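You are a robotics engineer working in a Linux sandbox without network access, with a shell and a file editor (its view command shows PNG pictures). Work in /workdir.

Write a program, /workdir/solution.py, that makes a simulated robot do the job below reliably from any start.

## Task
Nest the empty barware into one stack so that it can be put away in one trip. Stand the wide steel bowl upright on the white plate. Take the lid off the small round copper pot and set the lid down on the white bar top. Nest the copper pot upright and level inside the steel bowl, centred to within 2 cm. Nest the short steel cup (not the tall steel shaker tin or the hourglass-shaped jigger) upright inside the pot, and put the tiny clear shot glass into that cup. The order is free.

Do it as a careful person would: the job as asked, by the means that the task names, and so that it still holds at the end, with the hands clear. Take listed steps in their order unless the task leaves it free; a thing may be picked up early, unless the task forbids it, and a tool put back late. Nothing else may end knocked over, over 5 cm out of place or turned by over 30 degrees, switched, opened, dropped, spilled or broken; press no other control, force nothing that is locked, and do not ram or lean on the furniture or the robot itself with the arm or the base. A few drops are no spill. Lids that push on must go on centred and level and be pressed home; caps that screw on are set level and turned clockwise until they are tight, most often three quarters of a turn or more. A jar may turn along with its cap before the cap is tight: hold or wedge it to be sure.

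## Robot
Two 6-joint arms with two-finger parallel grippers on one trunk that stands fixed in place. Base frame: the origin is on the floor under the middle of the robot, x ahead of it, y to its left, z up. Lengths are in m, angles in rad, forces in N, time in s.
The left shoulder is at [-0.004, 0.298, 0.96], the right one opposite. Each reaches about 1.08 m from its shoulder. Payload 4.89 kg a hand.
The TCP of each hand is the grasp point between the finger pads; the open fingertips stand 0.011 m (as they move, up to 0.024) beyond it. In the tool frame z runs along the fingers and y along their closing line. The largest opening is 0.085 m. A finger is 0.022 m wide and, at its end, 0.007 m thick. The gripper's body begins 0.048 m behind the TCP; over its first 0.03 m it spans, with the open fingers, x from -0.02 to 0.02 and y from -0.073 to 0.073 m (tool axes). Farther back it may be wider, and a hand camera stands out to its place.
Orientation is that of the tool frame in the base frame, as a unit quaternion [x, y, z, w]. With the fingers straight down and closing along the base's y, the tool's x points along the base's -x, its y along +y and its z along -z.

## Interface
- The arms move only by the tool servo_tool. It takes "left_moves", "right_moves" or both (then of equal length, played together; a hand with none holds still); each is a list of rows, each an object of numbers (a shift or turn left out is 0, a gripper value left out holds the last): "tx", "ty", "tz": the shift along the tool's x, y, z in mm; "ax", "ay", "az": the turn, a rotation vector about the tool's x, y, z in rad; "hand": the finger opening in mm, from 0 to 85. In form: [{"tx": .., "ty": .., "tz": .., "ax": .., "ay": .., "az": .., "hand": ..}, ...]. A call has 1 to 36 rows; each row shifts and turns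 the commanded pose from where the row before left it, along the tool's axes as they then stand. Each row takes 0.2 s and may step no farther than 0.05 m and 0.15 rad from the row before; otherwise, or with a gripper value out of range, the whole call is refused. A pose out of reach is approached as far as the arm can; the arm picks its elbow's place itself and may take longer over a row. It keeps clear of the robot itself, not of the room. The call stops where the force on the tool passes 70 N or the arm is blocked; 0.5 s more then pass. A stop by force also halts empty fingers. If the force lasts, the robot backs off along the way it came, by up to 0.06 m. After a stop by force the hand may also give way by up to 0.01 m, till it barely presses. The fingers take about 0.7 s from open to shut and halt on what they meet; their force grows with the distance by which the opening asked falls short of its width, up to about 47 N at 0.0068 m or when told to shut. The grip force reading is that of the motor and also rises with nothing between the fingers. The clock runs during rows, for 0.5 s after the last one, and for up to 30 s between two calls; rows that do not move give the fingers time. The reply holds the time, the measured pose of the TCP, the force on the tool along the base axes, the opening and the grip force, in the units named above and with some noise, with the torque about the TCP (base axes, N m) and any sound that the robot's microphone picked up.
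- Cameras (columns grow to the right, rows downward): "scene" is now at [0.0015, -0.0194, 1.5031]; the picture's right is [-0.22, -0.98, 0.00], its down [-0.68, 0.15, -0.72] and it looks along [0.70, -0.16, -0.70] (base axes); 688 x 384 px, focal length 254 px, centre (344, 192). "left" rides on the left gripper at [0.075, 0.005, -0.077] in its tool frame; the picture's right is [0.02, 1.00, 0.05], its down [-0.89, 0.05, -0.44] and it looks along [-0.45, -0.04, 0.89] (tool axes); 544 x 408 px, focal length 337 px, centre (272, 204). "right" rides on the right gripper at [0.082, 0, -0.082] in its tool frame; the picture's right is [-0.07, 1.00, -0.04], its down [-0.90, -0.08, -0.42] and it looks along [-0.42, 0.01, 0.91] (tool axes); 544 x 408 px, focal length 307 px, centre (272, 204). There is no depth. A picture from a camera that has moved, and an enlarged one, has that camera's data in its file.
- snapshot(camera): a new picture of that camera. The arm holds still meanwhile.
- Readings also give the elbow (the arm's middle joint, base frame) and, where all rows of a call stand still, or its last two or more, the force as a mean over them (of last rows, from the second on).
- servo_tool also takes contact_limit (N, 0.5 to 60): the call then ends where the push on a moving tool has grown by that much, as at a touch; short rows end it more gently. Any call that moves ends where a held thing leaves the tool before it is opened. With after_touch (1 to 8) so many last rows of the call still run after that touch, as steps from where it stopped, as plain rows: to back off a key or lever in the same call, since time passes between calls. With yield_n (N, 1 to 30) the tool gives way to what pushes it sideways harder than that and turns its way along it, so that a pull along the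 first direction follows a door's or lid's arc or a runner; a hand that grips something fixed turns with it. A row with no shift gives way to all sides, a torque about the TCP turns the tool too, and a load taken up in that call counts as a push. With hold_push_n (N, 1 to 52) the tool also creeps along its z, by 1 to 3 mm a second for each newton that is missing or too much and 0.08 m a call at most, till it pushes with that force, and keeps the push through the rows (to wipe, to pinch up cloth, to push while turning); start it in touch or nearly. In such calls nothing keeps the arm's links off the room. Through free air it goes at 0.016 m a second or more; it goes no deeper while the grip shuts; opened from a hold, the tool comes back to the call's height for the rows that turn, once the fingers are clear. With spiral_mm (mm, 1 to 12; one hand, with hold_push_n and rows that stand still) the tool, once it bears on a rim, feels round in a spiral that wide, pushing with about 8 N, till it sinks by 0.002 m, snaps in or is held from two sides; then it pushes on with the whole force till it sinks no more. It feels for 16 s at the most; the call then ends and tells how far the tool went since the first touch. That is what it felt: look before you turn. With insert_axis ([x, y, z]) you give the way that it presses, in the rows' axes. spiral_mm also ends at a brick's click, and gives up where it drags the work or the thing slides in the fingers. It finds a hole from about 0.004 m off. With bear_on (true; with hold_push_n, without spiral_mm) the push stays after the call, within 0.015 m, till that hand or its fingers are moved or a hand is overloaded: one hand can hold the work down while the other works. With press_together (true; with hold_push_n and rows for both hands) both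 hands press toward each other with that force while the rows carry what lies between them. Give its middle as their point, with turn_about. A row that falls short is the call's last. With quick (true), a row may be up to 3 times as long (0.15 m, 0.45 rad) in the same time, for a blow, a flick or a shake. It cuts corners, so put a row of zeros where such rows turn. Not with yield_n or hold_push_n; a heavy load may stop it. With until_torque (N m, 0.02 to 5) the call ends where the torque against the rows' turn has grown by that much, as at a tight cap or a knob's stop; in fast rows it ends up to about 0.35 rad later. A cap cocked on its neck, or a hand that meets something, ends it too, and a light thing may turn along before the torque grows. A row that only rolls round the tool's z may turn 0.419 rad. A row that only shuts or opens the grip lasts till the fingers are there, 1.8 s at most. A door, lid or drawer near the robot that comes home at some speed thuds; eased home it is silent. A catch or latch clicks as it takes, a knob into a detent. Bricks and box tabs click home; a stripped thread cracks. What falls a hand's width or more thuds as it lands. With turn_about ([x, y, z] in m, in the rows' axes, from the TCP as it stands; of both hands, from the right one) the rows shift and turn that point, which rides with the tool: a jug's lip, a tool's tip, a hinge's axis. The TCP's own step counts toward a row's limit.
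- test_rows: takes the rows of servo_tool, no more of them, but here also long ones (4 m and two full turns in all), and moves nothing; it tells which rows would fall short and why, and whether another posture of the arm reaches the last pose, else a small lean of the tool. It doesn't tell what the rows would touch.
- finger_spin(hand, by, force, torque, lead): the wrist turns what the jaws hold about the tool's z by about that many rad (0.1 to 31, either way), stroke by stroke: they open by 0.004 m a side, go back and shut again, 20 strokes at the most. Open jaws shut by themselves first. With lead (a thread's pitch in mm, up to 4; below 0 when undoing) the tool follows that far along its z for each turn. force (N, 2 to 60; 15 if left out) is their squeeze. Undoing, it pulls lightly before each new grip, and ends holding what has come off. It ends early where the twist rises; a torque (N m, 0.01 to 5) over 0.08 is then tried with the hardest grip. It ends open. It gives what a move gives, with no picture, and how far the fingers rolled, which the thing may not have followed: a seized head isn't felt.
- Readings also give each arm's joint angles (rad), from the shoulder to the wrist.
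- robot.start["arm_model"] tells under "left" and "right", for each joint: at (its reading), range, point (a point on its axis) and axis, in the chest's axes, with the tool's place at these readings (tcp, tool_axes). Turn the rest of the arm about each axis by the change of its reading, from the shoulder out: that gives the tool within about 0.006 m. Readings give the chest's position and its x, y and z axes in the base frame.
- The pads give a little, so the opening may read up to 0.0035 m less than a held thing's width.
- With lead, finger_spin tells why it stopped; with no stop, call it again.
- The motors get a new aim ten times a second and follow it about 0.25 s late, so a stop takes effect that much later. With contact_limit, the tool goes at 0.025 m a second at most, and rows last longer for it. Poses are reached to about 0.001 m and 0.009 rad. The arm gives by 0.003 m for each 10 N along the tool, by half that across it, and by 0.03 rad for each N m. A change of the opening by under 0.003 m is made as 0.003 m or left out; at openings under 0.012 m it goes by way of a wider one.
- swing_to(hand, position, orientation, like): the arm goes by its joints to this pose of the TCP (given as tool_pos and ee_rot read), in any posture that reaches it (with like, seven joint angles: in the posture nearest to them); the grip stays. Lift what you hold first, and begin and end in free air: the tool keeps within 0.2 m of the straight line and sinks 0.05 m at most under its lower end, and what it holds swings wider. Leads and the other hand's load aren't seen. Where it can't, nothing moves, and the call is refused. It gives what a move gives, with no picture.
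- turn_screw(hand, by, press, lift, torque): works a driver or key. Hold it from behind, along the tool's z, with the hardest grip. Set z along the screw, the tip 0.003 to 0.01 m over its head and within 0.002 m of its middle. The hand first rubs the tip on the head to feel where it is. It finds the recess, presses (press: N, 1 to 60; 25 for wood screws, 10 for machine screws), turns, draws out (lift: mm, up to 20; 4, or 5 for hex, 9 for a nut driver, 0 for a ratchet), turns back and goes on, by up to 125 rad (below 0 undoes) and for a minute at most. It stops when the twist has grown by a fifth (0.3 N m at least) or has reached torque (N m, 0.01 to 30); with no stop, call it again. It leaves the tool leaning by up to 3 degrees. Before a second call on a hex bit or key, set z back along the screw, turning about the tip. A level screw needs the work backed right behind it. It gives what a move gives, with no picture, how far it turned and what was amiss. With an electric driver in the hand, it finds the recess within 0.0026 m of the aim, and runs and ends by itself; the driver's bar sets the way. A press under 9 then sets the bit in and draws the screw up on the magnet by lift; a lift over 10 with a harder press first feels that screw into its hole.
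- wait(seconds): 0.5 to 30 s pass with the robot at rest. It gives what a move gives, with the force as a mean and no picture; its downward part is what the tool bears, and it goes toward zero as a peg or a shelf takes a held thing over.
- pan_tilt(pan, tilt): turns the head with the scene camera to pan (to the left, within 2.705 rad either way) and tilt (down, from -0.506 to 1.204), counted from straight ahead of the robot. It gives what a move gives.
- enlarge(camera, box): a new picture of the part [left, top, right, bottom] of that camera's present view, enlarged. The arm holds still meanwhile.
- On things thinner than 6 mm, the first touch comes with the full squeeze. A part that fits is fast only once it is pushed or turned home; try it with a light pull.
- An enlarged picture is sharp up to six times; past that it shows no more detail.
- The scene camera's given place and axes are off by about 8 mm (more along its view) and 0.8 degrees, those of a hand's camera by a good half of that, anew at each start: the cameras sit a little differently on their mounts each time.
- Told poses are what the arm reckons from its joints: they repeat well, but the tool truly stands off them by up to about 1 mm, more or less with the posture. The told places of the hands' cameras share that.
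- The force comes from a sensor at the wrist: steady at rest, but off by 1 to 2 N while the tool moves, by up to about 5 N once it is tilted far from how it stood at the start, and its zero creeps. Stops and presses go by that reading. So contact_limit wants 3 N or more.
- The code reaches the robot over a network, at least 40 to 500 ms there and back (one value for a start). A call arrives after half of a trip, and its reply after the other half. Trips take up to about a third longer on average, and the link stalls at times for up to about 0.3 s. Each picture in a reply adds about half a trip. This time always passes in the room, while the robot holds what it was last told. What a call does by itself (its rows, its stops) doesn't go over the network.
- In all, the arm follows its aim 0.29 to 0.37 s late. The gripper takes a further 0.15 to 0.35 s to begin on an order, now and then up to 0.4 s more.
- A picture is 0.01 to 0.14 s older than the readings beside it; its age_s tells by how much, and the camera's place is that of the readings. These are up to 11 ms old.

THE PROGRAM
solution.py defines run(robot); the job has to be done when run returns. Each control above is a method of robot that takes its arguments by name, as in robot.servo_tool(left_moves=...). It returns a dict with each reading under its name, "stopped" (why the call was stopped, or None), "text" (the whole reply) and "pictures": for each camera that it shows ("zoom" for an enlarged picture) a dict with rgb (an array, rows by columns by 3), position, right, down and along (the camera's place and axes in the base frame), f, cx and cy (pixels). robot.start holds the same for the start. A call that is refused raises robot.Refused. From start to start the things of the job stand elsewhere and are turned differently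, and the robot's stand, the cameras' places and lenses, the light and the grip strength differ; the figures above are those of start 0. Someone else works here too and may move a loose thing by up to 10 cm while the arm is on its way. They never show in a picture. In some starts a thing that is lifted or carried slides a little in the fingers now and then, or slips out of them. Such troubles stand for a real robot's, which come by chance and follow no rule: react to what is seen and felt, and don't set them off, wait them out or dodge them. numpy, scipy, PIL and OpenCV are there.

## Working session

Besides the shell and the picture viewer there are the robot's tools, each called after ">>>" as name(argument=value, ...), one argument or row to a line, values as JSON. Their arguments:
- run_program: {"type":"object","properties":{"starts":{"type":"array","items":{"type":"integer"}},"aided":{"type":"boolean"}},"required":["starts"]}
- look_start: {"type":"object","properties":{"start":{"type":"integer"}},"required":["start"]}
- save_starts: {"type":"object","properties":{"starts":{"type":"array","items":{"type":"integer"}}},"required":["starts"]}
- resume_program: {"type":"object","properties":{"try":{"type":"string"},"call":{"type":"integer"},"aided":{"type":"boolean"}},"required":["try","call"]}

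Start 0 reads:
t: 0.0
left_tool_pos: [0.3734, 0.1046, 1.2963]
left_ee_rot: [0.0, 1.0, 0.0, 0.001]
left_contact_force: [0.0, 0.0, 0.0]
left_torque: [0.0, 0.0, 0.0]
left_width: 0.0853
left_gripper_force: 0.1
left_joint angles: [0.482, -0.087, 0.0, 1.251, 1.166, 1.571, 0.482]
left_elbow: [0.0239, 0.4309, 1.3831]
right_tool_pos: [0.4013, -0.2525, 1.2704]
right_ee_rot: [0.0, 1.0, 0.0, 0.0]
right_contact_force: [0.0, 0.0, 0.0]
right_torque: [0.0, 0.0, 0.0]
right_width: 0.0853
right_gripper_force: 0.1
right_joint angles: [0.096, -0.26, 0.0, 1.463, 1.201, 1.571, 0.096]
right_elbow: [-0.0501, -0.424, 1.3711]
chest position: [-0.0001, -0.0001, 0.9598]
chest axes: [[1.0, -0.0003, 0.0], [0.0003, 1.0, 0.0], [0.0, 0.0, 1.0]]
head pan, tilt: [-0.218, 0.768]
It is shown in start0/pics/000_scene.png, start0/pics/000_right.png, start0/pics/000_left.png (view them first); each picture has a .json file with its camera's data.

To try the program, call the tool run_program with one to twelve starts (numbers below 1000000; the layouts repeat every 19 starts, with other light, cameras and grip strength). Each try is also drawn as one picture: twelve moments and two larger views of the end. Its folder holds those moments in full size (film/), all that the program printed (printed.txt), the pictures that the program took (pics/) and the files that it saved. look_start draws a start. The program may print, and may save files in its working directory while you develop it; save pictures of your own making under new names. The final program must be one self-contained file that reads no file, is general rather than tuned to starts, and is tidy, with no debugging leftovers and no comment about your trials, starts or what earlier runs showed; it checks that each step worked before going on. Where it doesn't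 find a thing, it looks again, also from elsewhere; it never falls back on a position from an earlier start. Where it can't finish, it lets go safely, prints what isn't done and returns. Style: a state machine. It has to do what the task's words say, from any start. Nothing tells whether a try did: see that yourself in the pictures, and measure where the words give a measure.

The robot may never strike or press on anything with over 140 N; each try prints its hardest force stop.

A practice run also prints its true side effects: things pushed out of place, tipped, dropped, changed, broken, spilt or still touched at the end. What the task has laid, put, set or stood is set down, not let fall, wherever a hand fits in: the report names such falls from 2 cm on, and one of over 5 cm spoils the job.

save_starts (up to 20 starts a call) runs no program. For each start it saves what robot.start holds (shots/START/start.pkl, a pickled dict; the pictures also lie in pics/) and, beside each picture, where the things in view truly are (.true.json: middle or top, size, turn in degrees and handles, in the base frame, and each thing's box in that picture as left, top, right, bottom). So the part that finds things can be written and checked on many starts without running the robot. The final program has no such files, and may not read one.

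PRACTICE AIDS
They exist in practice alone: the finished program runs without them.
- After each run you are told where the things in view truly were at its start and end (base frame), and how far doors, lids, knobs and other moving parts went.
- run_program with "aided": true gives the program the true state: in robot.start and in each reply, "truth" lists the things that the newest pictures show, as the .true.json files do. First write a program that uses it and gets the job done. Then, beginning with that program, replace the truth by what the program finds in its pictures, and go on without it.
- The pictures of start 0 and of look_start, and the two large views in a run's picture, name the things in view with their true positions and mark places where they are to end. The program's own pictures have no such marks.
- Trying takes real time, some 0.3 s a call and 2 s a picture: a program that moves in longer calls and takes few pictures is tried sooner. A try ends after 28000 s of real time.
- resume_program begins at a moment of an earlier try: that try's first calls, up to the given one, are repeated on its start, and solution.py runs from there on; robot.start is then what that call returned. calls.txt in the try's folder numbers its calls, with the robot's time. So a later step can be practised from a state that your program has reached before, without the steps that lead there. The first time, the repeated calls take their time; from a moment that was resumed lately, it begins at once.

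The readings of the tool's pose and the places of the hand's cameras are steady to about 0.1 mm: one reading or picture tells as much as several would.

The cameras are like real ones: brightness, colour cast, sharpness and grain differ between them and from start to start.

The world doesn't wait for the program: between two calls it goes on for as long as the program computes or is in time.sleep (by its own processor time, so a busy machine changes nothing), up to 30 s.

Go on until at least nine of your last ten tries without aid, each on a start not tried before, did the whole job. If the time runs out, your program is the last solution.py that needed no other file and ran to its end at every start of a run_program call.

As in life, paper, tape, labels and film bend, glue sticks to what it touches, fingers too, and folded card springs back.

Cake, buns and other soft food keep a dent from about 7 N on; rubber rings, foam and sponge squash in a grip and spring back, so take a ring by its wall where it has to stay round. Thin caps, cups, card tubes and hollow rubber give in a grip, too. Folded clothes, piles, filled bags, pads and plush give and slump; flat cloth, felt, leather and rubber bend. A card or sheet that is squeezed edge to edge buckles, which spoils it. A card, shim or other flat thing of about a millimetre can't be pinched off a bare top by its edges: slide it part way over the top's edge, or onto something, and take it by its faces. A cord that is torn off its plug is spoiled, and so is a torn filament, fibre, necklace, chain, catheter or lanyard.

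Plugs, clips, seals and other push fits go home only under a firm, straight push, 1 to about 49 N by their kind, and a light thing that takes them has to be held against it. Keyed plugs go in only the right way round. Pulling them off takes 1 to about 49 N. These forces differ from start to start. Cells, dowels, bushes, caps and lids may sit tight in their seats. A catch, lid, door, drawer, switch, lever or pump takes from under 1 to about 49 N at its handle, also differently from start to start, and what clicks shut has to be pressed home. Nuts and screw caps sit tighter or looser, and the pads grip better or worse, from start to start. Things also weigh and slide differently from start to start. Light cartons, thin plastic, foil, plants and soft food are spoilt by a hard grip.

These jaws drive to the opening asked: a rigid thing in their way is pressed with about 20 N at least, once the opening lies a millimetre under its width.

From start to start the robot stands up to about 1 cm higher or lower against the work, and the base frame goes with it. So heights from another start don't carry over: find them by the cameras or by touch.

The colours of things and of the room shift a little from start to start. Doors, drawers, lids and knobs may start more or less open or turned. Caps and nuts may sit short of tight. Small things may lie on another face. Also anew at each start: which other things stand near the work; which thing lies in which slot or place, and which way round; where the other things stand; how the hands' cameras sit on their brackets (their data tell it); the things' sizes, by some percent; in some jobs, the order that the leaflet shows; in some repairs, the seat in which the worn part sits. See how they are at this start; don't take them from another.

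```bash
cd /workdir && ls -laR . | head -50 && cat start0/pics/*.json; nproc; free -g; python3 -c "import cv2, scipy, numpy, sys; print(cv2.__version__, scipy.__version__, numpy.__version__, sys.version)"
```

```text
.:
total 16
drwxr-xr-x  4 agent agent 4096 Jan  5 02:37 .
drwxr-xr-x 22 root  root  4096 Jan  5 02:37 ..
drwxr-xr-x  2 agent agent 4096 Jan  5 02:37 pics
drwxr-xr-x  3 agent agent 4096 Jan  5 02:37 start0

./pics:
total 8
drwxr-xr-x 2 agent agent 4096 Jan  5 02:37 .
drwxr-xr-x 4 agent agent 4096 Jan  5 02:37 ..

./start0:
total 12
drwxr-xr-x 3 agent agent 4096 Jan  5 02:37 .
drwxr-xr-x 4 agent agent 4096 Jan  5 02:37 ..
drwxr-xr-x 2 agent agent 4096 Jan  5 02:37 pics

./start0/pics:
total 1008
drwxr-xr-x 2 agent agent   4096 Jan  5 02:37 .
drwxr-xr-x 3 agent agent   4096 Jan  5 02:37 ..
-rw-r--r-- 1 agent agent    199 Jan  1  1970 000_left.json
-rw-r--r-- 1 agent agent 318654 Jan  1  1970 000_left.png
-rw-r--r-- 1 agent agent    196 Jan  1  1970 000_right.json
-rw-r--r-- 1 agent agent 264943 Jan  1  1970 000_right.png
-rw-r--r-- 1 agent agent    199 Jan  1  1970 000_scene.json
-rw-r--r-- 1 agent agent 423328 Jan  1  1970 000_scene.png
{"position": [0.2988, 0.1088, 1.3728], "right": [-0.0258, 0.9981, -0.0563], "down": [0.8935, 0.0483, 0.4465], "along": [0.4484, -0.0388, -0.893], "f": 336.7, "cx": 272.0, "cy": 204.0, "age_s": 0.042}{"position": [0.32, -0.2542, 1.3526], "right": [0.067, 0.9971, 0.0376], "down": [0.9034, -0.0766, 0.4218], "along": [0.4234, 0.0058, -0.9059], "f": 307.1, "cx": 272.0, "cy": 204.0, "age_s": 0.018}{"position": [0.0015, -0.0194, 1.5031], "right": [-0.2172, -0.9761, 0.0], "down": [-0.6786, 0.151, -0.7188], "along": [0.7017, -0.1562, -0.6952], "f": 253.7, "cx": 344.0, "cy": 192.0, "age_s": 0.033}2
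               total        used        free      shared  buff/cache   available
Mem:               3           0           3           0           0           3
Swap:              0           0           0
4.12.0 1.16.1 2.3.5 3.13.15 (main, Aug  5 2026, 12:25:43) [GCC 15.3.0]
```

View /workdir/start0/pics/000_scene.png

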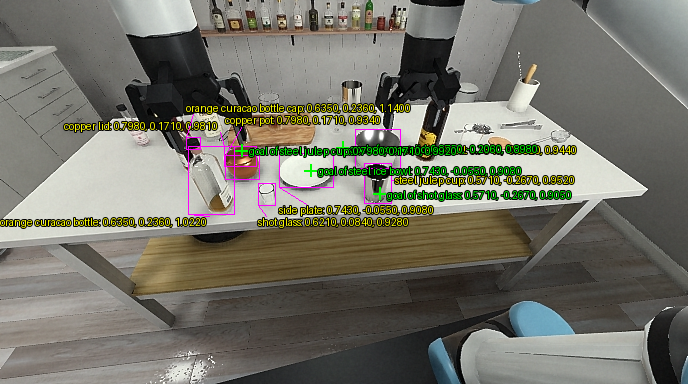

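View /workdir/start0/pics/000_right.png

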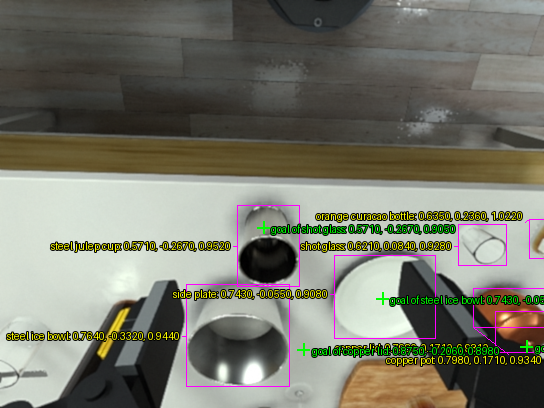

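View /workdir/start0/pics/000_left.png

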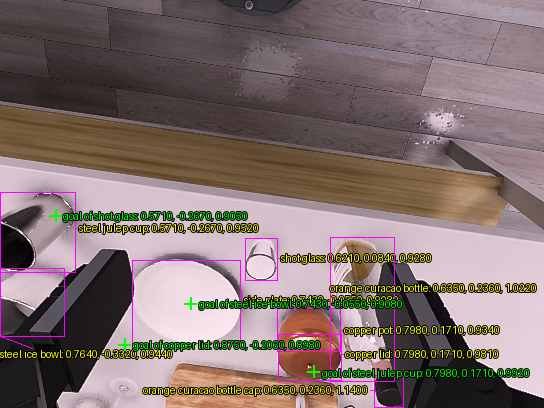

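>>> save_starts(
  starts=[0,1,2,3,4,5,6,7,8,9,10,11,12,13,14,15,16,17,18,19],
)

```text
shots/0: start.pkl, pics/000_scene.true.json, pics/000_right.true.json, pics/000_left.true.json
shots/1: start.pkl, pics/000_scene.true.json, pics/000_right.true.json, pics/000_left.true.json
shots/2: start.pkl, pics/000_scene.true.json, pics/000_right.true.json, pics/000_left.true.json
shots/3: start.pkl, pics/000_scene.true.json, pics/000_right.true.json, pics/000_left.true.json
shots/4: start.pkl, pics/000_scene.true.json, pics/000_right.true.json, pics/000_left.true.json
shots/5: start.pkl, pics/000_scene.true.json, pics/000_right.true.json, pics/000_left.true.json
shots/6: start.pkl, pics/000_scene.true.json, pics/000_right.true.json, pics/000_left.true.json
shots/7: start.pkl, pics/000_scene.true.json, pics/000_right.true.json, pics/000_left.true.json
shots/8: start.pkl, pics/000_scene.true.json, pics/000_right.true.json, pics/000_left.true.json
shots/9: start.pkl, pics/000_scene.true.json, pics/000_right.true.json, pics/000_left.true.json
shots/10: start.pkl, pics/000_scene.true.json, pics/000_right.true.json, pics/000_left.true.json
shots/11: start.pkl, pics/000_scene.true.json, pics/000_right.true.json, pics/000_left.true.json
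shots/12: start.pkl, pics/000_scene.true.json, pics/000_right.true.json, pics/000_left.true.json
shots/13: start.pkl, pics/000_scene.true.json, pics/000_right.true.json, pics/000_left.true.json
shots/14: start.pkl, pics/000_scene.true.json, pics/000_right.true.json, pics/000_left.true.json
shots/15: start.pkl, pics/000_scene.true.json, pics/000_right.true.json, pics/000_left.true.json
shots/16: start.pkl, pics/000_scene.true.json, pics/000_right.true.json, pics/000_left.true.json
shots/17: start.pkl, pics/000_scene.true.json, pics/000_right.true.json, pics/000_left.true.json
shots/18: start.pkl, pics/000_scene.true.json, pics/000_right.true.json, pics/000_left.true.json
shots/19: start.pkl, pics/000_scene.true.json, pics/000_right.true.json, pics/000_left.true.json
```

```bash
cd /workdir && ls shots/0 shots/0/pics && cat shots/0/pics/000_scene.true.json && python3 -c "
import pickle
d=pickle.load(open('shots/0/start.pkl','rb'))
for k,v in d.items():
    if k=='pictures':
        for c,p in v.items(): print(c,{kk:(vv if kk!='rgb' else vv.shape) for kk,vv in p.items()})
    else: print(k,':',v)
"
```

```text
shots/0:
pics
start.pkl

shots/0/pics:
000_left.json
000_left.png
000_left.true.json
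000_right.json
000_right.png
000_right.true.json
000_scene.json
000_scene.png
000_scene.true.json
{"time_s": 0.0, "things": [{"name": "steel ice bowl", "centre": [0.764, -0.332, 0.944], "size": [0.168, 0.168, 0.09], "yaw": 94.0, "tilt": 0, "foot_top_z": [0.898, 0.989], "box": [355, 129, 400, 168]}, {"name": "side plate", "centre": [0.743, -0.055, 0.908], "size": [0.2, 0.197, 0.02], "yaw": -87.0, "tilt": 0, "foot_top_z": [0.898, 0.918], "box": [279, 153, 333, 187]}, {"name": "copper lid", "centre": [0.798, 0.171, 0.981], "size": [0.109, 0.109, 0.031], "yaw": -32.0, "tilt": 0, "foot_top_z": [0.965, 0.996], "box": [224, 146, 256, 166]}, {"name": "white bar top", "top": [0.875, -0.206, 0.898], "size": [2.12, 0.692], "yaw": -96.0}, {"name": "copper pot", "centre": [0.798, 0.171, 0.934], "size": [0.112, 0.109, 0.072], "yaw": -32.0, "tilt": 0, "foot_top_z": [0.898, 0.97], "box": [225, 155, 259, 179]}, {"name": "steel julep cup", "centre": [0.571, -0.267, 0.952], "size": [0.083, 0.083, 0.108], "yaw": -45.0, "tilt": 0, "foot_top_z": [0.898, 1.006], "box": [364, 163, 391, 203]}, {"name": "shot glass", "centre": [0.621, 0.084, 0.928], "size": [0.05, 0.049, 0.06], "yaw": 25.0, "tilt": 0, "foot_top_z": [0.898, 0.958], "box": [258, 183, 275, 205]}, {"name": "orange curacao bottle cap", "centre": [0.635, 0.236, 1.14], "size": [0.03, 0.03, 0.017], "yaw": 164.0, "tilt": 0, "foot_top_z": [1.132, 1.148], "box": [186, 137, 200, 149]}, {"name": "orange curacao bottle", "centre": [0.635, 0.236, 1.022], "size": [0.078, 0.067, 0.247], "yaw": 164.0, "tilt": 0, "foot_top_z": [0.898, 1.145], "box": [188, 146, 234, 214]}]}stopped : None
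text : t: 0.0
left_tool_pos: [0.3734, 0.1046, 1.2963]
left_ee_rot: [0.0, 1.0, 0.0, 0.001]
left_contact_force: [0.0, 0.0, 0.0]
left_torque: [0.0, 0.0, 0.0]
left_width: 0.0853
left_gripper_force: 0.1
left_joint angles: [0.482, -0.087, 0.0, 1.251, 1.166, 1.571, 0.482]
left_elbow: [0.0239, 0.4309, 1.3831]
right_tool_pos: [0.4013, -0.2525, 1.2704]
right_ee_rot: [0.0, 1.0, 0.0, 0.0]
right_contact_force: [0.0, 0.0, 0.0]
right_torque: [0.0, 0.0, 0.0]
right_width: 0.0853
right_gripper_force: 0.1
right_joint angles: [0.096, -0.26, 0.0, 1.463, 1.201, 1.571, 0.096]
right_elbow: [-0.0501, -0.424, 1.3711]
chest position: [-0.0001, -0.0001, 0.9598]
chest axes: [[1.0, -0.0003, 0.0], [0.0003, 1.0, 0.0], [0.0, 0.0, 1.0]]
head pan, tilt: [-0.218, 0.768]
t : 0.0
left_tool_pos : [0.3734, 0.1046, 1.2963]
left_ee_rot : [0.0, 1.0, 0.0, 0.001]
left_contact_force : [0.0, 0.0, 0.0]
left_torque : [0.0, 0.0, 0.0]
left_width : 0.0853
left_gripper_force : 0.1
left_joint angles : [0.482, -0.087, 0.0, 1.251, 1.166, 1.571, 0.482]
left_elbow : [0.0239, 0.4309, 1.3831]
right_tool_pos : [0.4013, -0.2525, 1.2704]
right_ee_rot : [0.0, 1.0, 0.0, 0.0]
right_contact_force : [0.0, 0.0, 0.0]
right_torque : [0.0, 0.0, 0.0]
right_width : 0.0853
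right_gripper_force : 0.1
right_joint angles : [0.096, -0.26, 0.0, 1.463, 1.201, 1.571, 0.096]
right_elbow : [-0.0501, -0.424, 1.3711]
chest position : [-0.0001, -0.0001, 0.9598]
chest axes : [[1.0, -0.0003, 0.0], [0.0003, 1.0, 0.0], [0.0, 0.0, 1.0]]
head pan, tilt : [-0.218, 0.768]
scene {'position': array([ 1.5000e-03, -1.9400e-02,  1.5031e+00]), 'right': array([-0.2172, -0.9761,  0.    ]), 'down': array([-0.6786,  0.151 , -0.7188]), 'along': array([ 0.7017, -0.1562, -0.6952]), 'f': 253.7, 'cx': 344.0, 'cy': 192.0, 'age_s': 0.033, 'rgb': (384, 688, 3)}
right {'position': array([ 0.32  , -0.2542,  1.3526]), 'right': array([0.067 , 0.9971, 0.0376]), 'down': array([ 0.9034, -0.0766,  0.4218]), 'along': array([ 0.4234,  0.0058, -0.9059]), 'f': 307.1, 'cx': 272.0, 'cy': 204.0, 'age_s': 0.018, 'rgb': (408, 544, 3)}
left {'position': array([0.2988, 0.1088, 1.3728]), 'right': array([-0.0258,  0.9981, -0.0563]), 'down': array([0.8935, 0.0483, 0.4465]), 'along': array([ 0.4484, -0.0388, -0.893 ]), 'f': 336.7, 'cx': 272.0, 'cy': 204.0, 'age_s': 0.042, 'rgb': (408, 544, 3)}
arm_model : {'left': {'at': [0.48189, -0.08692, 0.0, 1.2521, 1.1664, 1.57062, 0.48119], 'range': [[-2.96706, 2.96706], [-1.65806, 1.95477], [0.0, 0.0], [0.03491, 2.86234], [-1.15192, 4.76475], [-2.96706, 2.96706], [-3.05433, 3.05433]], 'point': [[0.06, 0.42, 0.0], [-0.0039, 0.2977, 0.0], [-0.0039, 0.2977, 0.0], [0.0241, 0.4309, 0.4234], [0.3432, 0.264, 0.5781], [0.2844, 0.1514, 0.5781], [0.3731, 0.105, 0.4782]], 'axis': [[0.0, 0.0, -1.0], [0.4634, 0.8862, 0.0], [0.0, 0.0, 0.0], [0.4634, 0.8862, 0.0], [-0.4634, -0.8862, 0.0], [0.8862, -0.4634, 0.0013], [-0.0011, 0.0007, 1.0]], 'slides': [False, False, False, False, False, False, False], 'tcp': [0.3733, 0.1049, 0.3362], 'tool_axes': [[-1.0, 0.0006, -0.0011], [0.0006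, 1.0, -0.0007], [0.0011, -0.0007, -1.0]]}, 'right': {'at': [0.09582, -0.26075, 0.0, 1.46206, 1.20114, 1.57027, 0.09547], 'range': [[-2.96706, 2.96706], [-1.65806, 1.95477], [0.0, 0.0], [0.03491, 2.86234], [-1.15192, 4.76475], [-2.96706, 2.96706], [-3.05433, 3.05433]], 'point': [[0.06, -0.42, 0.0], [0.0468, -0.2826, 0.0], [0.0468, -0.2826, 0.0], [-0.0498, -0.4235, 0.4106], [0.3141, -0.3886, 0.5522], [0.3019, -0.2621, 0.5522], [0.4015, -0.2525, 0.4523]], 'axis': [[0.0, 0.0, 1.0], [-0.0956, 0.9954, 0.0], [0.0, 0.0, 0.0], [-0.0956, 0.9954, 0.0], [0.0956, -0.9954, 0.0], [-0.9954, -0.0956, -0.0001], [0.0, 0.0006, -1.0]], 'slides': [False, False, False, False, False, False, False], 'tcp': [0.4015, -0.2524, 0.3102], 'tool_axes': [[-1.0, -0.0003, 0.0], [-0.0003, 1.0, 0.0006], [0.0, 0.0006, -1.0]]}}
```

```bash
cd /workdir && python3 -c "
import json,pickle
for s in range(20):
    d=pickle.load(open(f'shots/{s}/start.pkl','rb'))
    th={}
    for c in ['scene','left','right']:
        for t in json.load(open(f'shots/{s}/pics/000_{c}.true.json'))['things']: th[t['name']]=t
    print('---',s,d['left_tool_pos'],d['right_tool_pos'],d['head pan, tilt'],d['chest position'],[round(d['pictures'][c]['f']) for c in ['scene','left','right']],[d['pictures'][c]['rgb'].shape[:2] for c in ['scene','left','right']])
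    for n,t in sorted(th.items()):
        print('   ',n[:22].ljust(22),t.get('centre',t.get('top')),t['size'],t['yaw'],t.get('foot_top_z'))
"
python3 -c "
from PIL import Image
for k in range(3):
    W=Image.new('RGB',(688*2,384*4))
    for i in range(8):
        s=k*8+i
        if s<20: W.paste(Image.open(f'/workdir/shots/{s}/pics/000_scene.png'),((i%2)*688,(i//2)*384))
    W.save(f'/workdir/pics/sheet{k}.png')
"
```

```text
--- 0 [0.3734, 0.1046, 1.2963] [0.4013, -0.2525, 1.2704] [-0.218, 0.768] [-0.0001, -0.0001, 0.9598] [254, 337, 307] [(384, 688), (408, 544), (408, 544)]
    copper lid             [0.798, 0.171, 0.981] [0.109, 0.109, 0.031] -32.0 [0.965, 0.996]
    copper pot             [0.798, 0.171, 0.934] [0.112, 0.109, 0.072] -32.0 [0.898, 0.97]
    orange curacao bottle  [0.635, 0.236, 1.022] [0.078, 0.067, 0.247] 164.0 [0.898, 1.145]
    orange curacao bottle  [0.635, 0.236, 1.14] [0.03, 0.03, 0.017] 164.0 [1.132, 1.148]
    shot glass             [0.621, 0.084, 0.928] [0.05, 0.049, 0.06] 25.0 [0.898, 0.958]
    side plate             [0.743, -0.055, 0.908] [0.2, 0.197, 0.02] -87.0 [0.898, 0.918]
    steel ice bowl         [0.764, -0.332, 0.944] [0.168, 0.168, 0.09] 94.0 [0.898, 0.989]
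    steel julep cup        [0.571, -0.267, 0.952] [0.083, 0.083, 0.108] -45.0 [0.898, 1.006]
    white bar top          [0.875, -0.206, 0.898] [2.12, 0.692] -96.0 None
--- 1 [0.4512, 0.148, 1.2381] [0.3481, -0.1708, 1.3091] [-0.239, 0.737] [0.0, 0.0002, 0.96] [284, 297, 315] [(384, 688), (408, 544), (408, 544)]
    coffee liqueur bottle  [0.681, 0.125, 1.013] [0.079, 0.079, 0.232] -53.0 [0.897, 1.129]
    coffee liqueur bottle  [0.681, 0.125, 1.128] [0.031, 0.031, 0.032] -53.0 [1.112, 1.144]
    copper lid             [0.799, 0.286, 0.98] [0.109, 0.109, 0.031] -69.0 [0.964, 0.995]
    copper pot             [0.799, 0.286, 0.933] [0.112, 0.109, 0.072] -69.0 [0.897, 0.969]
    ice bowl               [0.632, -0.372, 0.901] [0.105, 0.105] 7.0 None
    shot glass             [0.661, 0.266, 0.927] [0.05, 0.049, 0.06] -89.0 [0.897, 0.957]
    side plate             [0.801, -0.06, 0.907] [0.2, 0.197, 0.02] -149.0 [0.897, 0.917]
    steel ice bowl         [0.632, -0.372, 0.942] [0.168, 0.168, 0.09] 7.0 [0.897, 0.987]
    steel julep cup        [0.611, -0.081, 0.951] [0.083, 0.083, 0.108] -6.0 [0.897, 1.005]
    white bar top          [0.925, -0.18, 0.897] [2.12, 0.692] -93.0 None
--- 2 [0.3512, 0.1652, 1.2945] [0.4447, -0.1635, 1.2531] [0.01, 0.836] [0.0001, 0.0001, 0.9601] [274, 284, 337] [(384, 688), (408, 544), (408, 544)]
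    copper lid             [0.694, 0.426, 0.98] [0.109, 0.109, 0.031] -13.0 [0.965, 0.996]
    copper pot             [0.694, 0.426, 0.934] [0.112, 0.109, 0.072] -13.0 [0.898, 0.97]
    shot glass             [0.58, 0.245, 0.928] [0.05, 0.049, 0.06] 27.0 [0.898, 0.958]
    side plate             [0.615, 0.041, 0.908] [0.2, 0.197, 0.02] 92.0 [0.898, 0.918]
    steel ice bowl         [0.827, -0.412, 0.943] [0.168, 0.168, 0.09] 119.0 [0.898, 0.988]
    steel julep cup        [0.565, -0.261, 0.952] [0.083, 0.083, 0.108] -108.0 [0.898, 1.006]
    white bar top          [0.892, -0.089, 0.898] [2.12, 0.692] -93.0 None
--- 3 [0.4767, 0.2961, 1.2534] [0.4312, -0.1979, 1.2692] [0.18, 0.497] [-0.0001, -0.0, 0.96] [266, 294, 327] [(384, 688), (408, 544), (408, 544)]
    copper lid             [0.865, 0.36, 0.974] [0.109, 0.109, 0.031] 91.0 [0.958, 0.989]
    copper pot             [0.865, 0.36, 0.895] [0.066, 0.066] 91.0 None
    shot glass             [0.68, 0.259, 0.921] [0.05, 0.049, 0.06] 31.0 [0.891, 0.951]
    side plate             [0.78, 0.099, 0.901] [0.2, 0.197, 0.02] 160.0 [0.891, 0.911]
    steel ice bowl         [0.924, -0.304, 0.936] [0.168, 0.168, 0.09] -63.0 [0.891, 0.982]
    steel julep cup        [0.712, -0.129, 0.945] [0.083, 0.083, 0.108] -36.0 [0.891, 0.999]
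    white bar top          [0.967, -0.058, 0.891] [2.12, 0.692] -90.0 None
--- 4 [0.5401, 0.2452, 1.2067] [0.3621, -0.1394, 1.3169] [0.014, 0.56] [0.0001, 0.0, 0.9602] [311, 286, 295] [(384, 688), (408, 544), (408, 544)]
    black rum bottle cap   [0.864, 0.505, 1.152] [0.032, 0.031, 0.026] -62.0 [1.139, 1.165]
    copper lid             [0.713, 0.319, 0.99] [0.109, 0.109, 0.031] 150.0 [0.974, 1.005]
    copper pot             [0.713, 0.319, 0.943] [0.112, 0.109, 0.072] 150.0 [0.907, 0.979]
    shot glass             [0.889, 0.206, 0.937] [0.05, 0.049, 0.06] -62.0 [0.907, 0.967]
    side plate             [0.821, -0.032, 0.917] [0.2, 0.197, 0.02] -86.0 [0.907, 0.927]
    steel ice bowl         [1.013, -0.421, 0.952] [0.168, 0.168, 0.09] -112.0 [0.907, 0.998]
    steel julep cup        [0.651, -0.252, 0.961] [0.083, 0.083, 0.108] 56.0 [0.907, 1.015]
    white bar top          [0.967, -0.149, 0.907] [2.12, 0.692] -91.0 None
--- 5 [0.3501, 0.1671, 1.3152] [0.3505, -0.1665, 1.334] [-0.106, 0.742] [0.0001, 0.0, 0.9599] [296, 340, 272] [(384, 688), (408, 544), (408, 544)]
    copper lid             [0.878, 0.296, 0.99] [0.109, 0.109, 0.031] 174.0 [0.974, 1.005]
    copper pot             [0.878, 0.296, 0.943] [0.112, 0.109, 0.072] 174.0 [0.907, 0.979]
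    dry vermouth bottle ca [0.588, -0.447, 1.162] [0.032, 0.031, 0.026] -118.0 [1.149, 1.176]
    shot glass             [0.741, 0.299, 0.937] [0.05, 0.049, 0.06] -37.0 [0.907, 0.967]
    side plate             [0.737, -0.022, 0.917] [0.2, 0.197, 0.02] -75.0 [0.907, 0.927]
    steel ice bowl         [0.808, -0.289, 0.953] [0.168, 0.168, 0.09] 84.0 [0.907, 0.998]
    steel julep cup        [0.619, -0.176, 0.961] [0.083, 0.083, 0.108] 68.0 [0.907, 1.015]
    white bar top          [0.892, -0.147, 0.907] [2.12, 0.692] -94.0 None
--- 6 [0.3357, 0.1949, 1.3057] [0.3684, -0.1235, 1.2938] [0.197, 0.56] [-0.0, -0.0, 0.96] [300, 288, 285] [(384, 688), (408, 544), (408, 544)]
    copper lid             [0.633, 0.375, 0.991] [0.109, 0.109, 0.031] -132.0 [0.975, 1.006]
    copper pot             [0.633, 0.375, 0.944] [0.112, 0.109, 0.072] -132.0 [0.908, 0.98]
    shot glass             [0.819, 0.262, 0.938] [0.05, 0.049, 0.06] 164.0 [0.908, 0.968]
    side plate             [0.736, 0.081, 0.918] [0.2, 0.197, 0.02] 153.0 [0.908, 0.928]
    steel ice bowl         [0.796, -0.282, 0.954] [0.168, 0.168, 0.09] -89.0 [0.908, 0.999]
    steel julep cup        [0.609, -0.238, 0.962] [0.083, 0.083, 0.108] 120.0 [0.908, 1.016]
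    white bar top          [0.885, -0.138, 0.908] [2.12, 0.692] -92.0 None
--- 7 [0.3504, 0.1679, 1.2894] [0.383, -0.5919, 1.2417] [-0.068, 0.524] [0.0, -0.0001, 0.9599] [256, 308, 311] [(384, 688), (408, 544), (408, 544)]
    copper lid             [0.764, 0.448, 0.986] [0.109, 0.109, 0.031] 138.0 [0.97, 1.001]
    copper pot             [0.764, 0.448, 0.939] [0.112, 0.109, 0.072] 138.0 [0.903, 0.975]
    shot glass             [0.649, 0.12, 0.933] [0.05, 0.049, 0.06] -13.0 [0.903, 0.963]
    side plate             [0.821, 0.124, 0.913] [0.2, 0.197, 0.02] 14.0 [0.903, 0.923]
    steel ice bowl         [0.962, -0.27, 0.949] [0.168, 0.168, 0.09] -77.0 [0.903, 0.994]
    steel julep cup        [0.685, -0.14, 0.957] [0.083, 0.083, 0.108] -4.0 [0.903, 1.011]
    white bar top          [0.976, 0.014, 0.903] [2.12, 0.692] -86.0 None
--- 8 [0.3505, 0.1659, 1.3034] [0.3393, -0.644, 1.2602] [-0.195, 0.834] [0.0001, 0.0002, 0.9601] [283, 328, 279] [(384, 688), (408, 544), (408, 544)]
    copper lid             [0.816, 0.248, 0.979] [0.109, 0.109, 0.031] 38.0 [0.964, 0.995]
    copper pot             [0.816, 0.248, 0.933] [0.112, 0.109, 0.072] 38.0 [0.897, 0.969]
    mint amaro bottle cap  [0.65, -0.431, 1.173] [0.032, 0.031, 0.034] -68.0 [1.157, 1.19]
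    shot glass             [0.752, 0.378, 0.927] [0.05, 0.049, 0.06] 10.0 [0.897, 0.957]
    side plate             [0.805, -0.006, 0.907] [0.2, 0.197, 0.02] -95.0 [0.897, 0.917]
    steel ice bowl         [0.867, -0.48, 0.942] [0.168, 0.168, 0.09] 119.0 [0.897, 0.987]
    steel julep cup        [0.665, -0.235, 0.951] [0.083, 0.083, 0.108] 24.0 [0.897, 1.005]
    white bar top          [0.938, -0.132, 0.897] [2.12, 0.692] -90.0 None
--- 9 [0.5124, 0.2281, 1.2238] [0.3672, -0.6311, 1.2307] [-0.115, 0.686] [-0.0001, -0.0, 0.9602] [319, 282, 289] [(384, 688), (408, 544), (408, 544)]
    apricot brandy bottle  [0.661, -0.503, 0.99] [0.08, 0.08, 0.194] -33.0 [0.893, 1.087]
    apricot brandy bottle  [0.661, -0.503, 1.083] [0.035, 0.035, 0.026] -33.0 [1.07, 1.096]
    copper lid             [0.733, 0.296, 0.975] [0.109, 0.109, 0.031] 40.0 [0.96, 0.991]
    copper pot             [0.733, 0.296, 0.929] [0.112, 0.109, 0.072] 40.0 [0.893, 0.965]
    shot glass             [0.662, 0.119, 0.923] [0.05, 0.049, 0.06] -173.0 [0.893, 0.953]
    side plate             [0.749, -0.04, 0.903] [0.2, 0.197, 0.02] 31.0 [0.893, 0.913]
    steel ice bowl         [0.983, -0.253, 0.938] [0.168, 0.168, 0.09] -176.0 [0.893, 0.983]
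    steel julep cup        [0.638, -0.3, 0.947] [0.083, 0.083, 0.108] 64.0 [0.893, 1.001]
    white bar top          [0.956, -0.183, 0.893] [2.12, 0.692] -93.0 None
--- 10 [0.3467, 0.1743, 1.3231] [0.4867, -0.2791, 1.2337] [0.023, 0.586] [-0.0001, 0.0001, 0.9599] [261, 325, 328] [(384, 688), (408, 544), (408, 544)]
    coffee liqueur bottle  [0.636, -0.538, 1.025] [0.079, 0.079, 0.232] -4.0 [0.909, 1.141]
    coffee liqueur bottle  [0.636, -0.538, 1.14] [0.031, 0.031, 0.032] -4.0 [1.124, 1.156]
    copper lid             [0.839, 0.221, 0.992] [0.109, 0.109, 0.031] -95.0 [0.976, 1.007]
    copper pot             [0.839, 0.221, 0.945] [0.112, 0.109, 0.072] -95.0 [0.909, 0.981]
    ice bowl               [0.771, -0.326, 0.913] [0.105, 0.105] 100.0 None
    shot glass             [0.624, 0.277, 0.939] [0.05, 0.049, 0.06] -135.0 [0.909, 0.969]
    side plate             [0.785, -0.048, 0.919] [0.2, 0.197, 0.02] -121.0 [0.909, 0.929]
    steel ice bowl         [0.771, -0.326, 0.955] [0.168, 0.168, 0.09] 100.0 [0.909, 1.0]
    steel julep cup        [0.605, -0.141, 0.963] [0.083, 0.083, 0.108] -117.0 [0.909, 1.017]
    white bar top          [0.91, -0.188, 0.91] [2.12, 0.692] -95.0 None
--- 11 [0.3721, 0.1106, 1.2418] [0.4372, -0.1846, 1.2554] [-0.243, 0.644] [-0.0, 0.0001, 0.96] [233, 306, 280] [(384, 688), (408, 544), (408, 544)]
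    copper lid             [0.631, 0.203, 0.991] [0.109, 0.109, 0.031] 94.0 [0.976, 1.007]
    copper pot             [0.631, 0.203, 0.945] [0.112, 0.109, 0.072] 94.0 [0.909, 0.981]
    shot glass             [0.79, 0.307, 0.939] [0.05, 0.049, 0.06] 14.0 [0.909, 0.969]
    side plate             [0.797, 0.009, 0.919] [0.2, 0.197, 0.02] 28.0 [0.909, 0.929]
    steel ice bowl         [0.735, -0.355, 0.954] [0.168, 0.168, 0.09] -13.0 [0.909, 0.999]
    steel julep cup        [0.694, -0.188, 0.963] [0.083, 0.083, 0.108] 29.0 [0.909, 1.017]
    white bar top          [0.916, -0.173, 0.909] [2.12, 0.692] -95.0 None
--- 12 [0.4054, 0.2461, 1.2674] [0.4048, -0.5821, 1.2185] [0.002, 0.777] [-0.0001, 0.0001, 0.9601] [298, 324, 306] [(384, 688), (408, 544), (408, 544)]
    copper lid             [0.772, 0.412, 0.973] [0.109, 0.109, 0.031] 174.0 [0.958, 0.989]
    copper pot             [0.772, 0.412, 0.927] [0.112, 0.109, 0.072] 174.0 [0.891, 0.963]
    shot glass             [0.653, 0.437, 0.921] [0.05, 0.049, 0.06] 58.0 [0.891, 0.951]
    side plate             [0.731, 0.093, 0.901] [0.2, 0.197, 0.02] 10.0 [0.891, 0.911]
    steel ice bowl         [0.932, -0.264, 0.936] [0.168, 0.168, 0.09] 89.0 [0.891, 0.981]
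    steel julep cup        [0.689, -0.227, 0.945] [0.083, 0.083, 0.108] 107.0 [0.891, 0.999]
    white bar top          [0.978, 0.002, 0.891] [2.12, 0.692] -85.0 None
--- 13 [0.348, 0.1715, 1.315] [0.4291, -0.2041, 1.2625] [0.023, 0.787] [0.0002, 0.0, 0.96] [256, 312, 286] [(384, 688), (408, 544), (408, 544)]
    copper lid             [0.781, 0.33, 0.975] [0.109, 0.109, 0.031] -64.0 [0.96, 0.991]
    copper pot             [0.781, 0.33, 0.897] [0.066, 0.066] -64.0 None
    ice bowl               [0.703, -0.371, 0.897] [0.105, 0.105] 72.0 None
    shot glass             [0.576, 0.102, 0.923] [0.05, 0.049, 0.06] -79.0 [0.893, 0.953]
    side plate             [0.744, 0.069, 0.903] [0.2, 0.197, 0.02] -80.0 [0.893, 0.913]
    steel ice bowl         [0.703, -0.371, 0.938] [0.168, 0.168, 0.09] 72.0 [0.893, 0.983]
    steel julep cup        [0.74, -0.119, 0.947] [0.083, 0.083, 0.108] -174.0 [0.893, 1.001]
    white bar top          [0.892, -0.074, 0.893] [2.12, 0.692] -87.0 None
--- 14 [0.4473, 0.1588, 1.2441] [0.4235, -0.2146, 1.2536] [-0.086, 0.784] [0.0, 0.0, 0.9601] [286, 299, 297] [(384, 688), (408, 544), (408, 544)]
    copper lid             [0.737, 0.244, 0.972] [0.109, 0.109, 0.031] -108.0 [0.957, 0.988]
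    copper pot             [0.737, 0.244, 0.926] [0.112, 0.109, 0.072] -108.0 [0.89, 0.962]
    shot glass             [0.647, 0.013, 0.92] [0.05, 0.049, 0.06] -97.0 [0.89, 0.95]
    side plate             [0.848, -0.034, 0.9] [0.2, 0.197, 0.02] 72.0 [0.89, 0.91]
    steel ice bowl         [0.932, -0.266, 0.935] [0.168, 0.168, 0.09] 102.0 [0.89, 0.98]
    steel julep cup        [0.646, -0.339, 0.944] [0.083, 0.083, 0.108] 47.0 [0.89, 0.998]
    white bar top          [0.964, -0.18, 0.89] [2.12, 0.692] -93.0 None
--- 15 [0.4931, 0.267, 1.25] [0.3723, -0.6188, 1.298] [0.007, 0.611] [0.0, -0.0002, 0.9599] [254, 307, 319] [(384, 688), (408, 544), (408, 544)]
    copper lid             [0.727, 0.369, 0.989] [0.109, 0.109, 0.031] 134.0 [0.973, 1.004]
    copper pot             [0.727, 0.369, 0.942] [0.112, 0.109, 0.072] 134.0 [0.906, 0.978]
    shot glass             [0.896, 0.151, 0.936] [0.05, 0.049, 0.06] -120.0 [0.906, 0.966]
    side plate             [0.808, 0.019, 0.916] [0.2, 0.197, 0.02] -87.0 [0.906, 0.926]
    steel ice bowl         [0.918, -0.405, 0.952] [0.168, 0.168, 0.09] -61.0 [0.906, 0.997]
    steel julep cup        [0.673, -0.158, 0.96] [0.083, 0.083, 0.108] 89.0 [0.906, 1.014]
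    white bar top          [0.972, -0.128, 0.906] [2.12, 0.692] -91.0 None
--- 16 [0.4333, 0.1924, 1.2608] [0.4458, -0.1611, 1.2312] [-0.021, 0.639] [0.0003, 0.0, 0.9598] [298, 309, 281] [(384, 688), (408, 544), (408, 544)]
    copper lid             [0.777, 0.362, 0.991] [0.109, 0.109, 0.031] 98.0 [0.976, 1.007]
    copper pot             [0.777, 0.362, 0.913] [0.066, 0.066] 98.0 None
    shot glass             [0.658, 0.057, 0.939] [0.05, 0.049, 0.06] -175.0 [0.909, 0.969]
    side plate             [0.79, -0.023, 0.919] [0.2, 0.197, 0.02] -88.0 [0.909, 0.929]
    steel ice bowl         [0.656, -0.44, 0.954] [0.168, 0.168, 0.09] 60.0 [0.909, 0.999]
    steel julep cup        [0.719, -0.184, 0.963] [0.083, 0.083, 0.108] -39.0 [0.909, 1.017]
    white bar top          [0.945, -0.154, 0.909] [2.12, 0.692] -92.0 None
--- 17 [0.3662, 0.1296, 1.2746] [0.4002, -0.255, 1.2801] [-0.096, 0.614] [-0.0001, -0.0001, 0.9598] [266, 340, 313] [(384, 688), (408, 544), (408, 544)]
    copper lid             [0.8, 0.313, 0.973] [0.109, 0.109, 0.031] -104.0 [0.957, 0.988]
    copper pot             [0.8, 0.313, 0.926] [0.112, 0.109, 0.072] -104.0 [0.89, 0.962]
    shot glass             [0.757, 0.187, 0.92] [0.05, 0.049, 0.06] -115.0 [0.89, 0.95]
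    side plate             [0.77, -0.05, 0.9] [0.2, 0.197, 0.02] 179.0 [0.89, 0.91]
    steel ice bowl         [0.811, -0.453, 0.935] [0.168, 0.168, 0.09] 85.0 [0.89, 0.981]
    steel julep cup        [0.651, -0.345, 0.944] [0.083, 0.083, 0.108] 174.0 [0.89, 0.998]
    white bar top          [0.96, -0.189, 0.89] [2.12, 0.692] -94.0 None
--- 18 [0.3543, 0.1578, 1.3014] [0.3887, -0.5902, 1.2026] [0.134, 0.668] [0.0, 0.0001, 0.96] [265, 286, 315] [(384, 688), (408, 544), (408, 544)]
    copper lid             [0.65, 0.323, 0.986] [0.109, 0.109, 0.031] -19.0 [0.971, 1.002]
    copper pot             [0.65, 0.323, 0.94] [0.112, 0.109, 0.072] -19.0 [0.904, 0.976]
    shot glass             [0.676, 0.441, 0.934] [0.05, 0.049, 0.06] 94.0 [0.904, 0.964]
    side plate             [0.699, 0.097, 0.914] [0.2, 0.197, 0.02] 14.0 [0.904, 0.924]
    steel ice bowl         [0.944, -0.283, 0.949] [0.168, 0.168, 0.09] -96.0 [0.904, 0.994]
    steel julep cup        [0.667, -0.132, 0.958] [0.083, 0.083, 0.108] -25.0 [0.904, 1.012]
    white bar top          [0.889, 0.002, 0.904] [2.12, 0.692] -83.0 None
--- 19 [0.373, 0.1061, 1.2481] [0.3989, -0.2564, 1.2772] [0.084, 0.567] [-0.0001, 0.0, 0.96] [308, 290, 307] [(384, 688), (408, 544), (408, 544)]
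    copper lid             [0.798, 0.171, 0.981] [0.109, 0.109, 0.031] -32.0 [0.965, 0.996]
    copper pot             [0.798, 0.171, 0.934] [0.112, 0.109, 0.072] -32.0 [0.898, 0.97]
    orange curacao bottle  [0.635, 0.236, 1.022] [0.078, 0.067, 0.247] 164.0 [0.898, 1.145]
    shot glass             [0.621, 0.084, 0.928] [0.05, 0.049, 0.06] 25.0 [0.898, 0.958]
    side plate             [0.743, -0.055, 0.908] [0.2, 0.197, 0.02] -87.0 [0.898, 0.918]
    steel ice bowl         [0.764, -0.332, 0.944] [0.168, 0.168, 0.09] 94.0 [0.898, 0.989]
    steel julep cup        [0.571, -0.267, 0.952] [0.083, 0.083, 0.108] -45.0 [0.898, 1.006]
    white bar top          [0.875, -0.206, 0.898] [2.12, 0.692] -96.0 None
```

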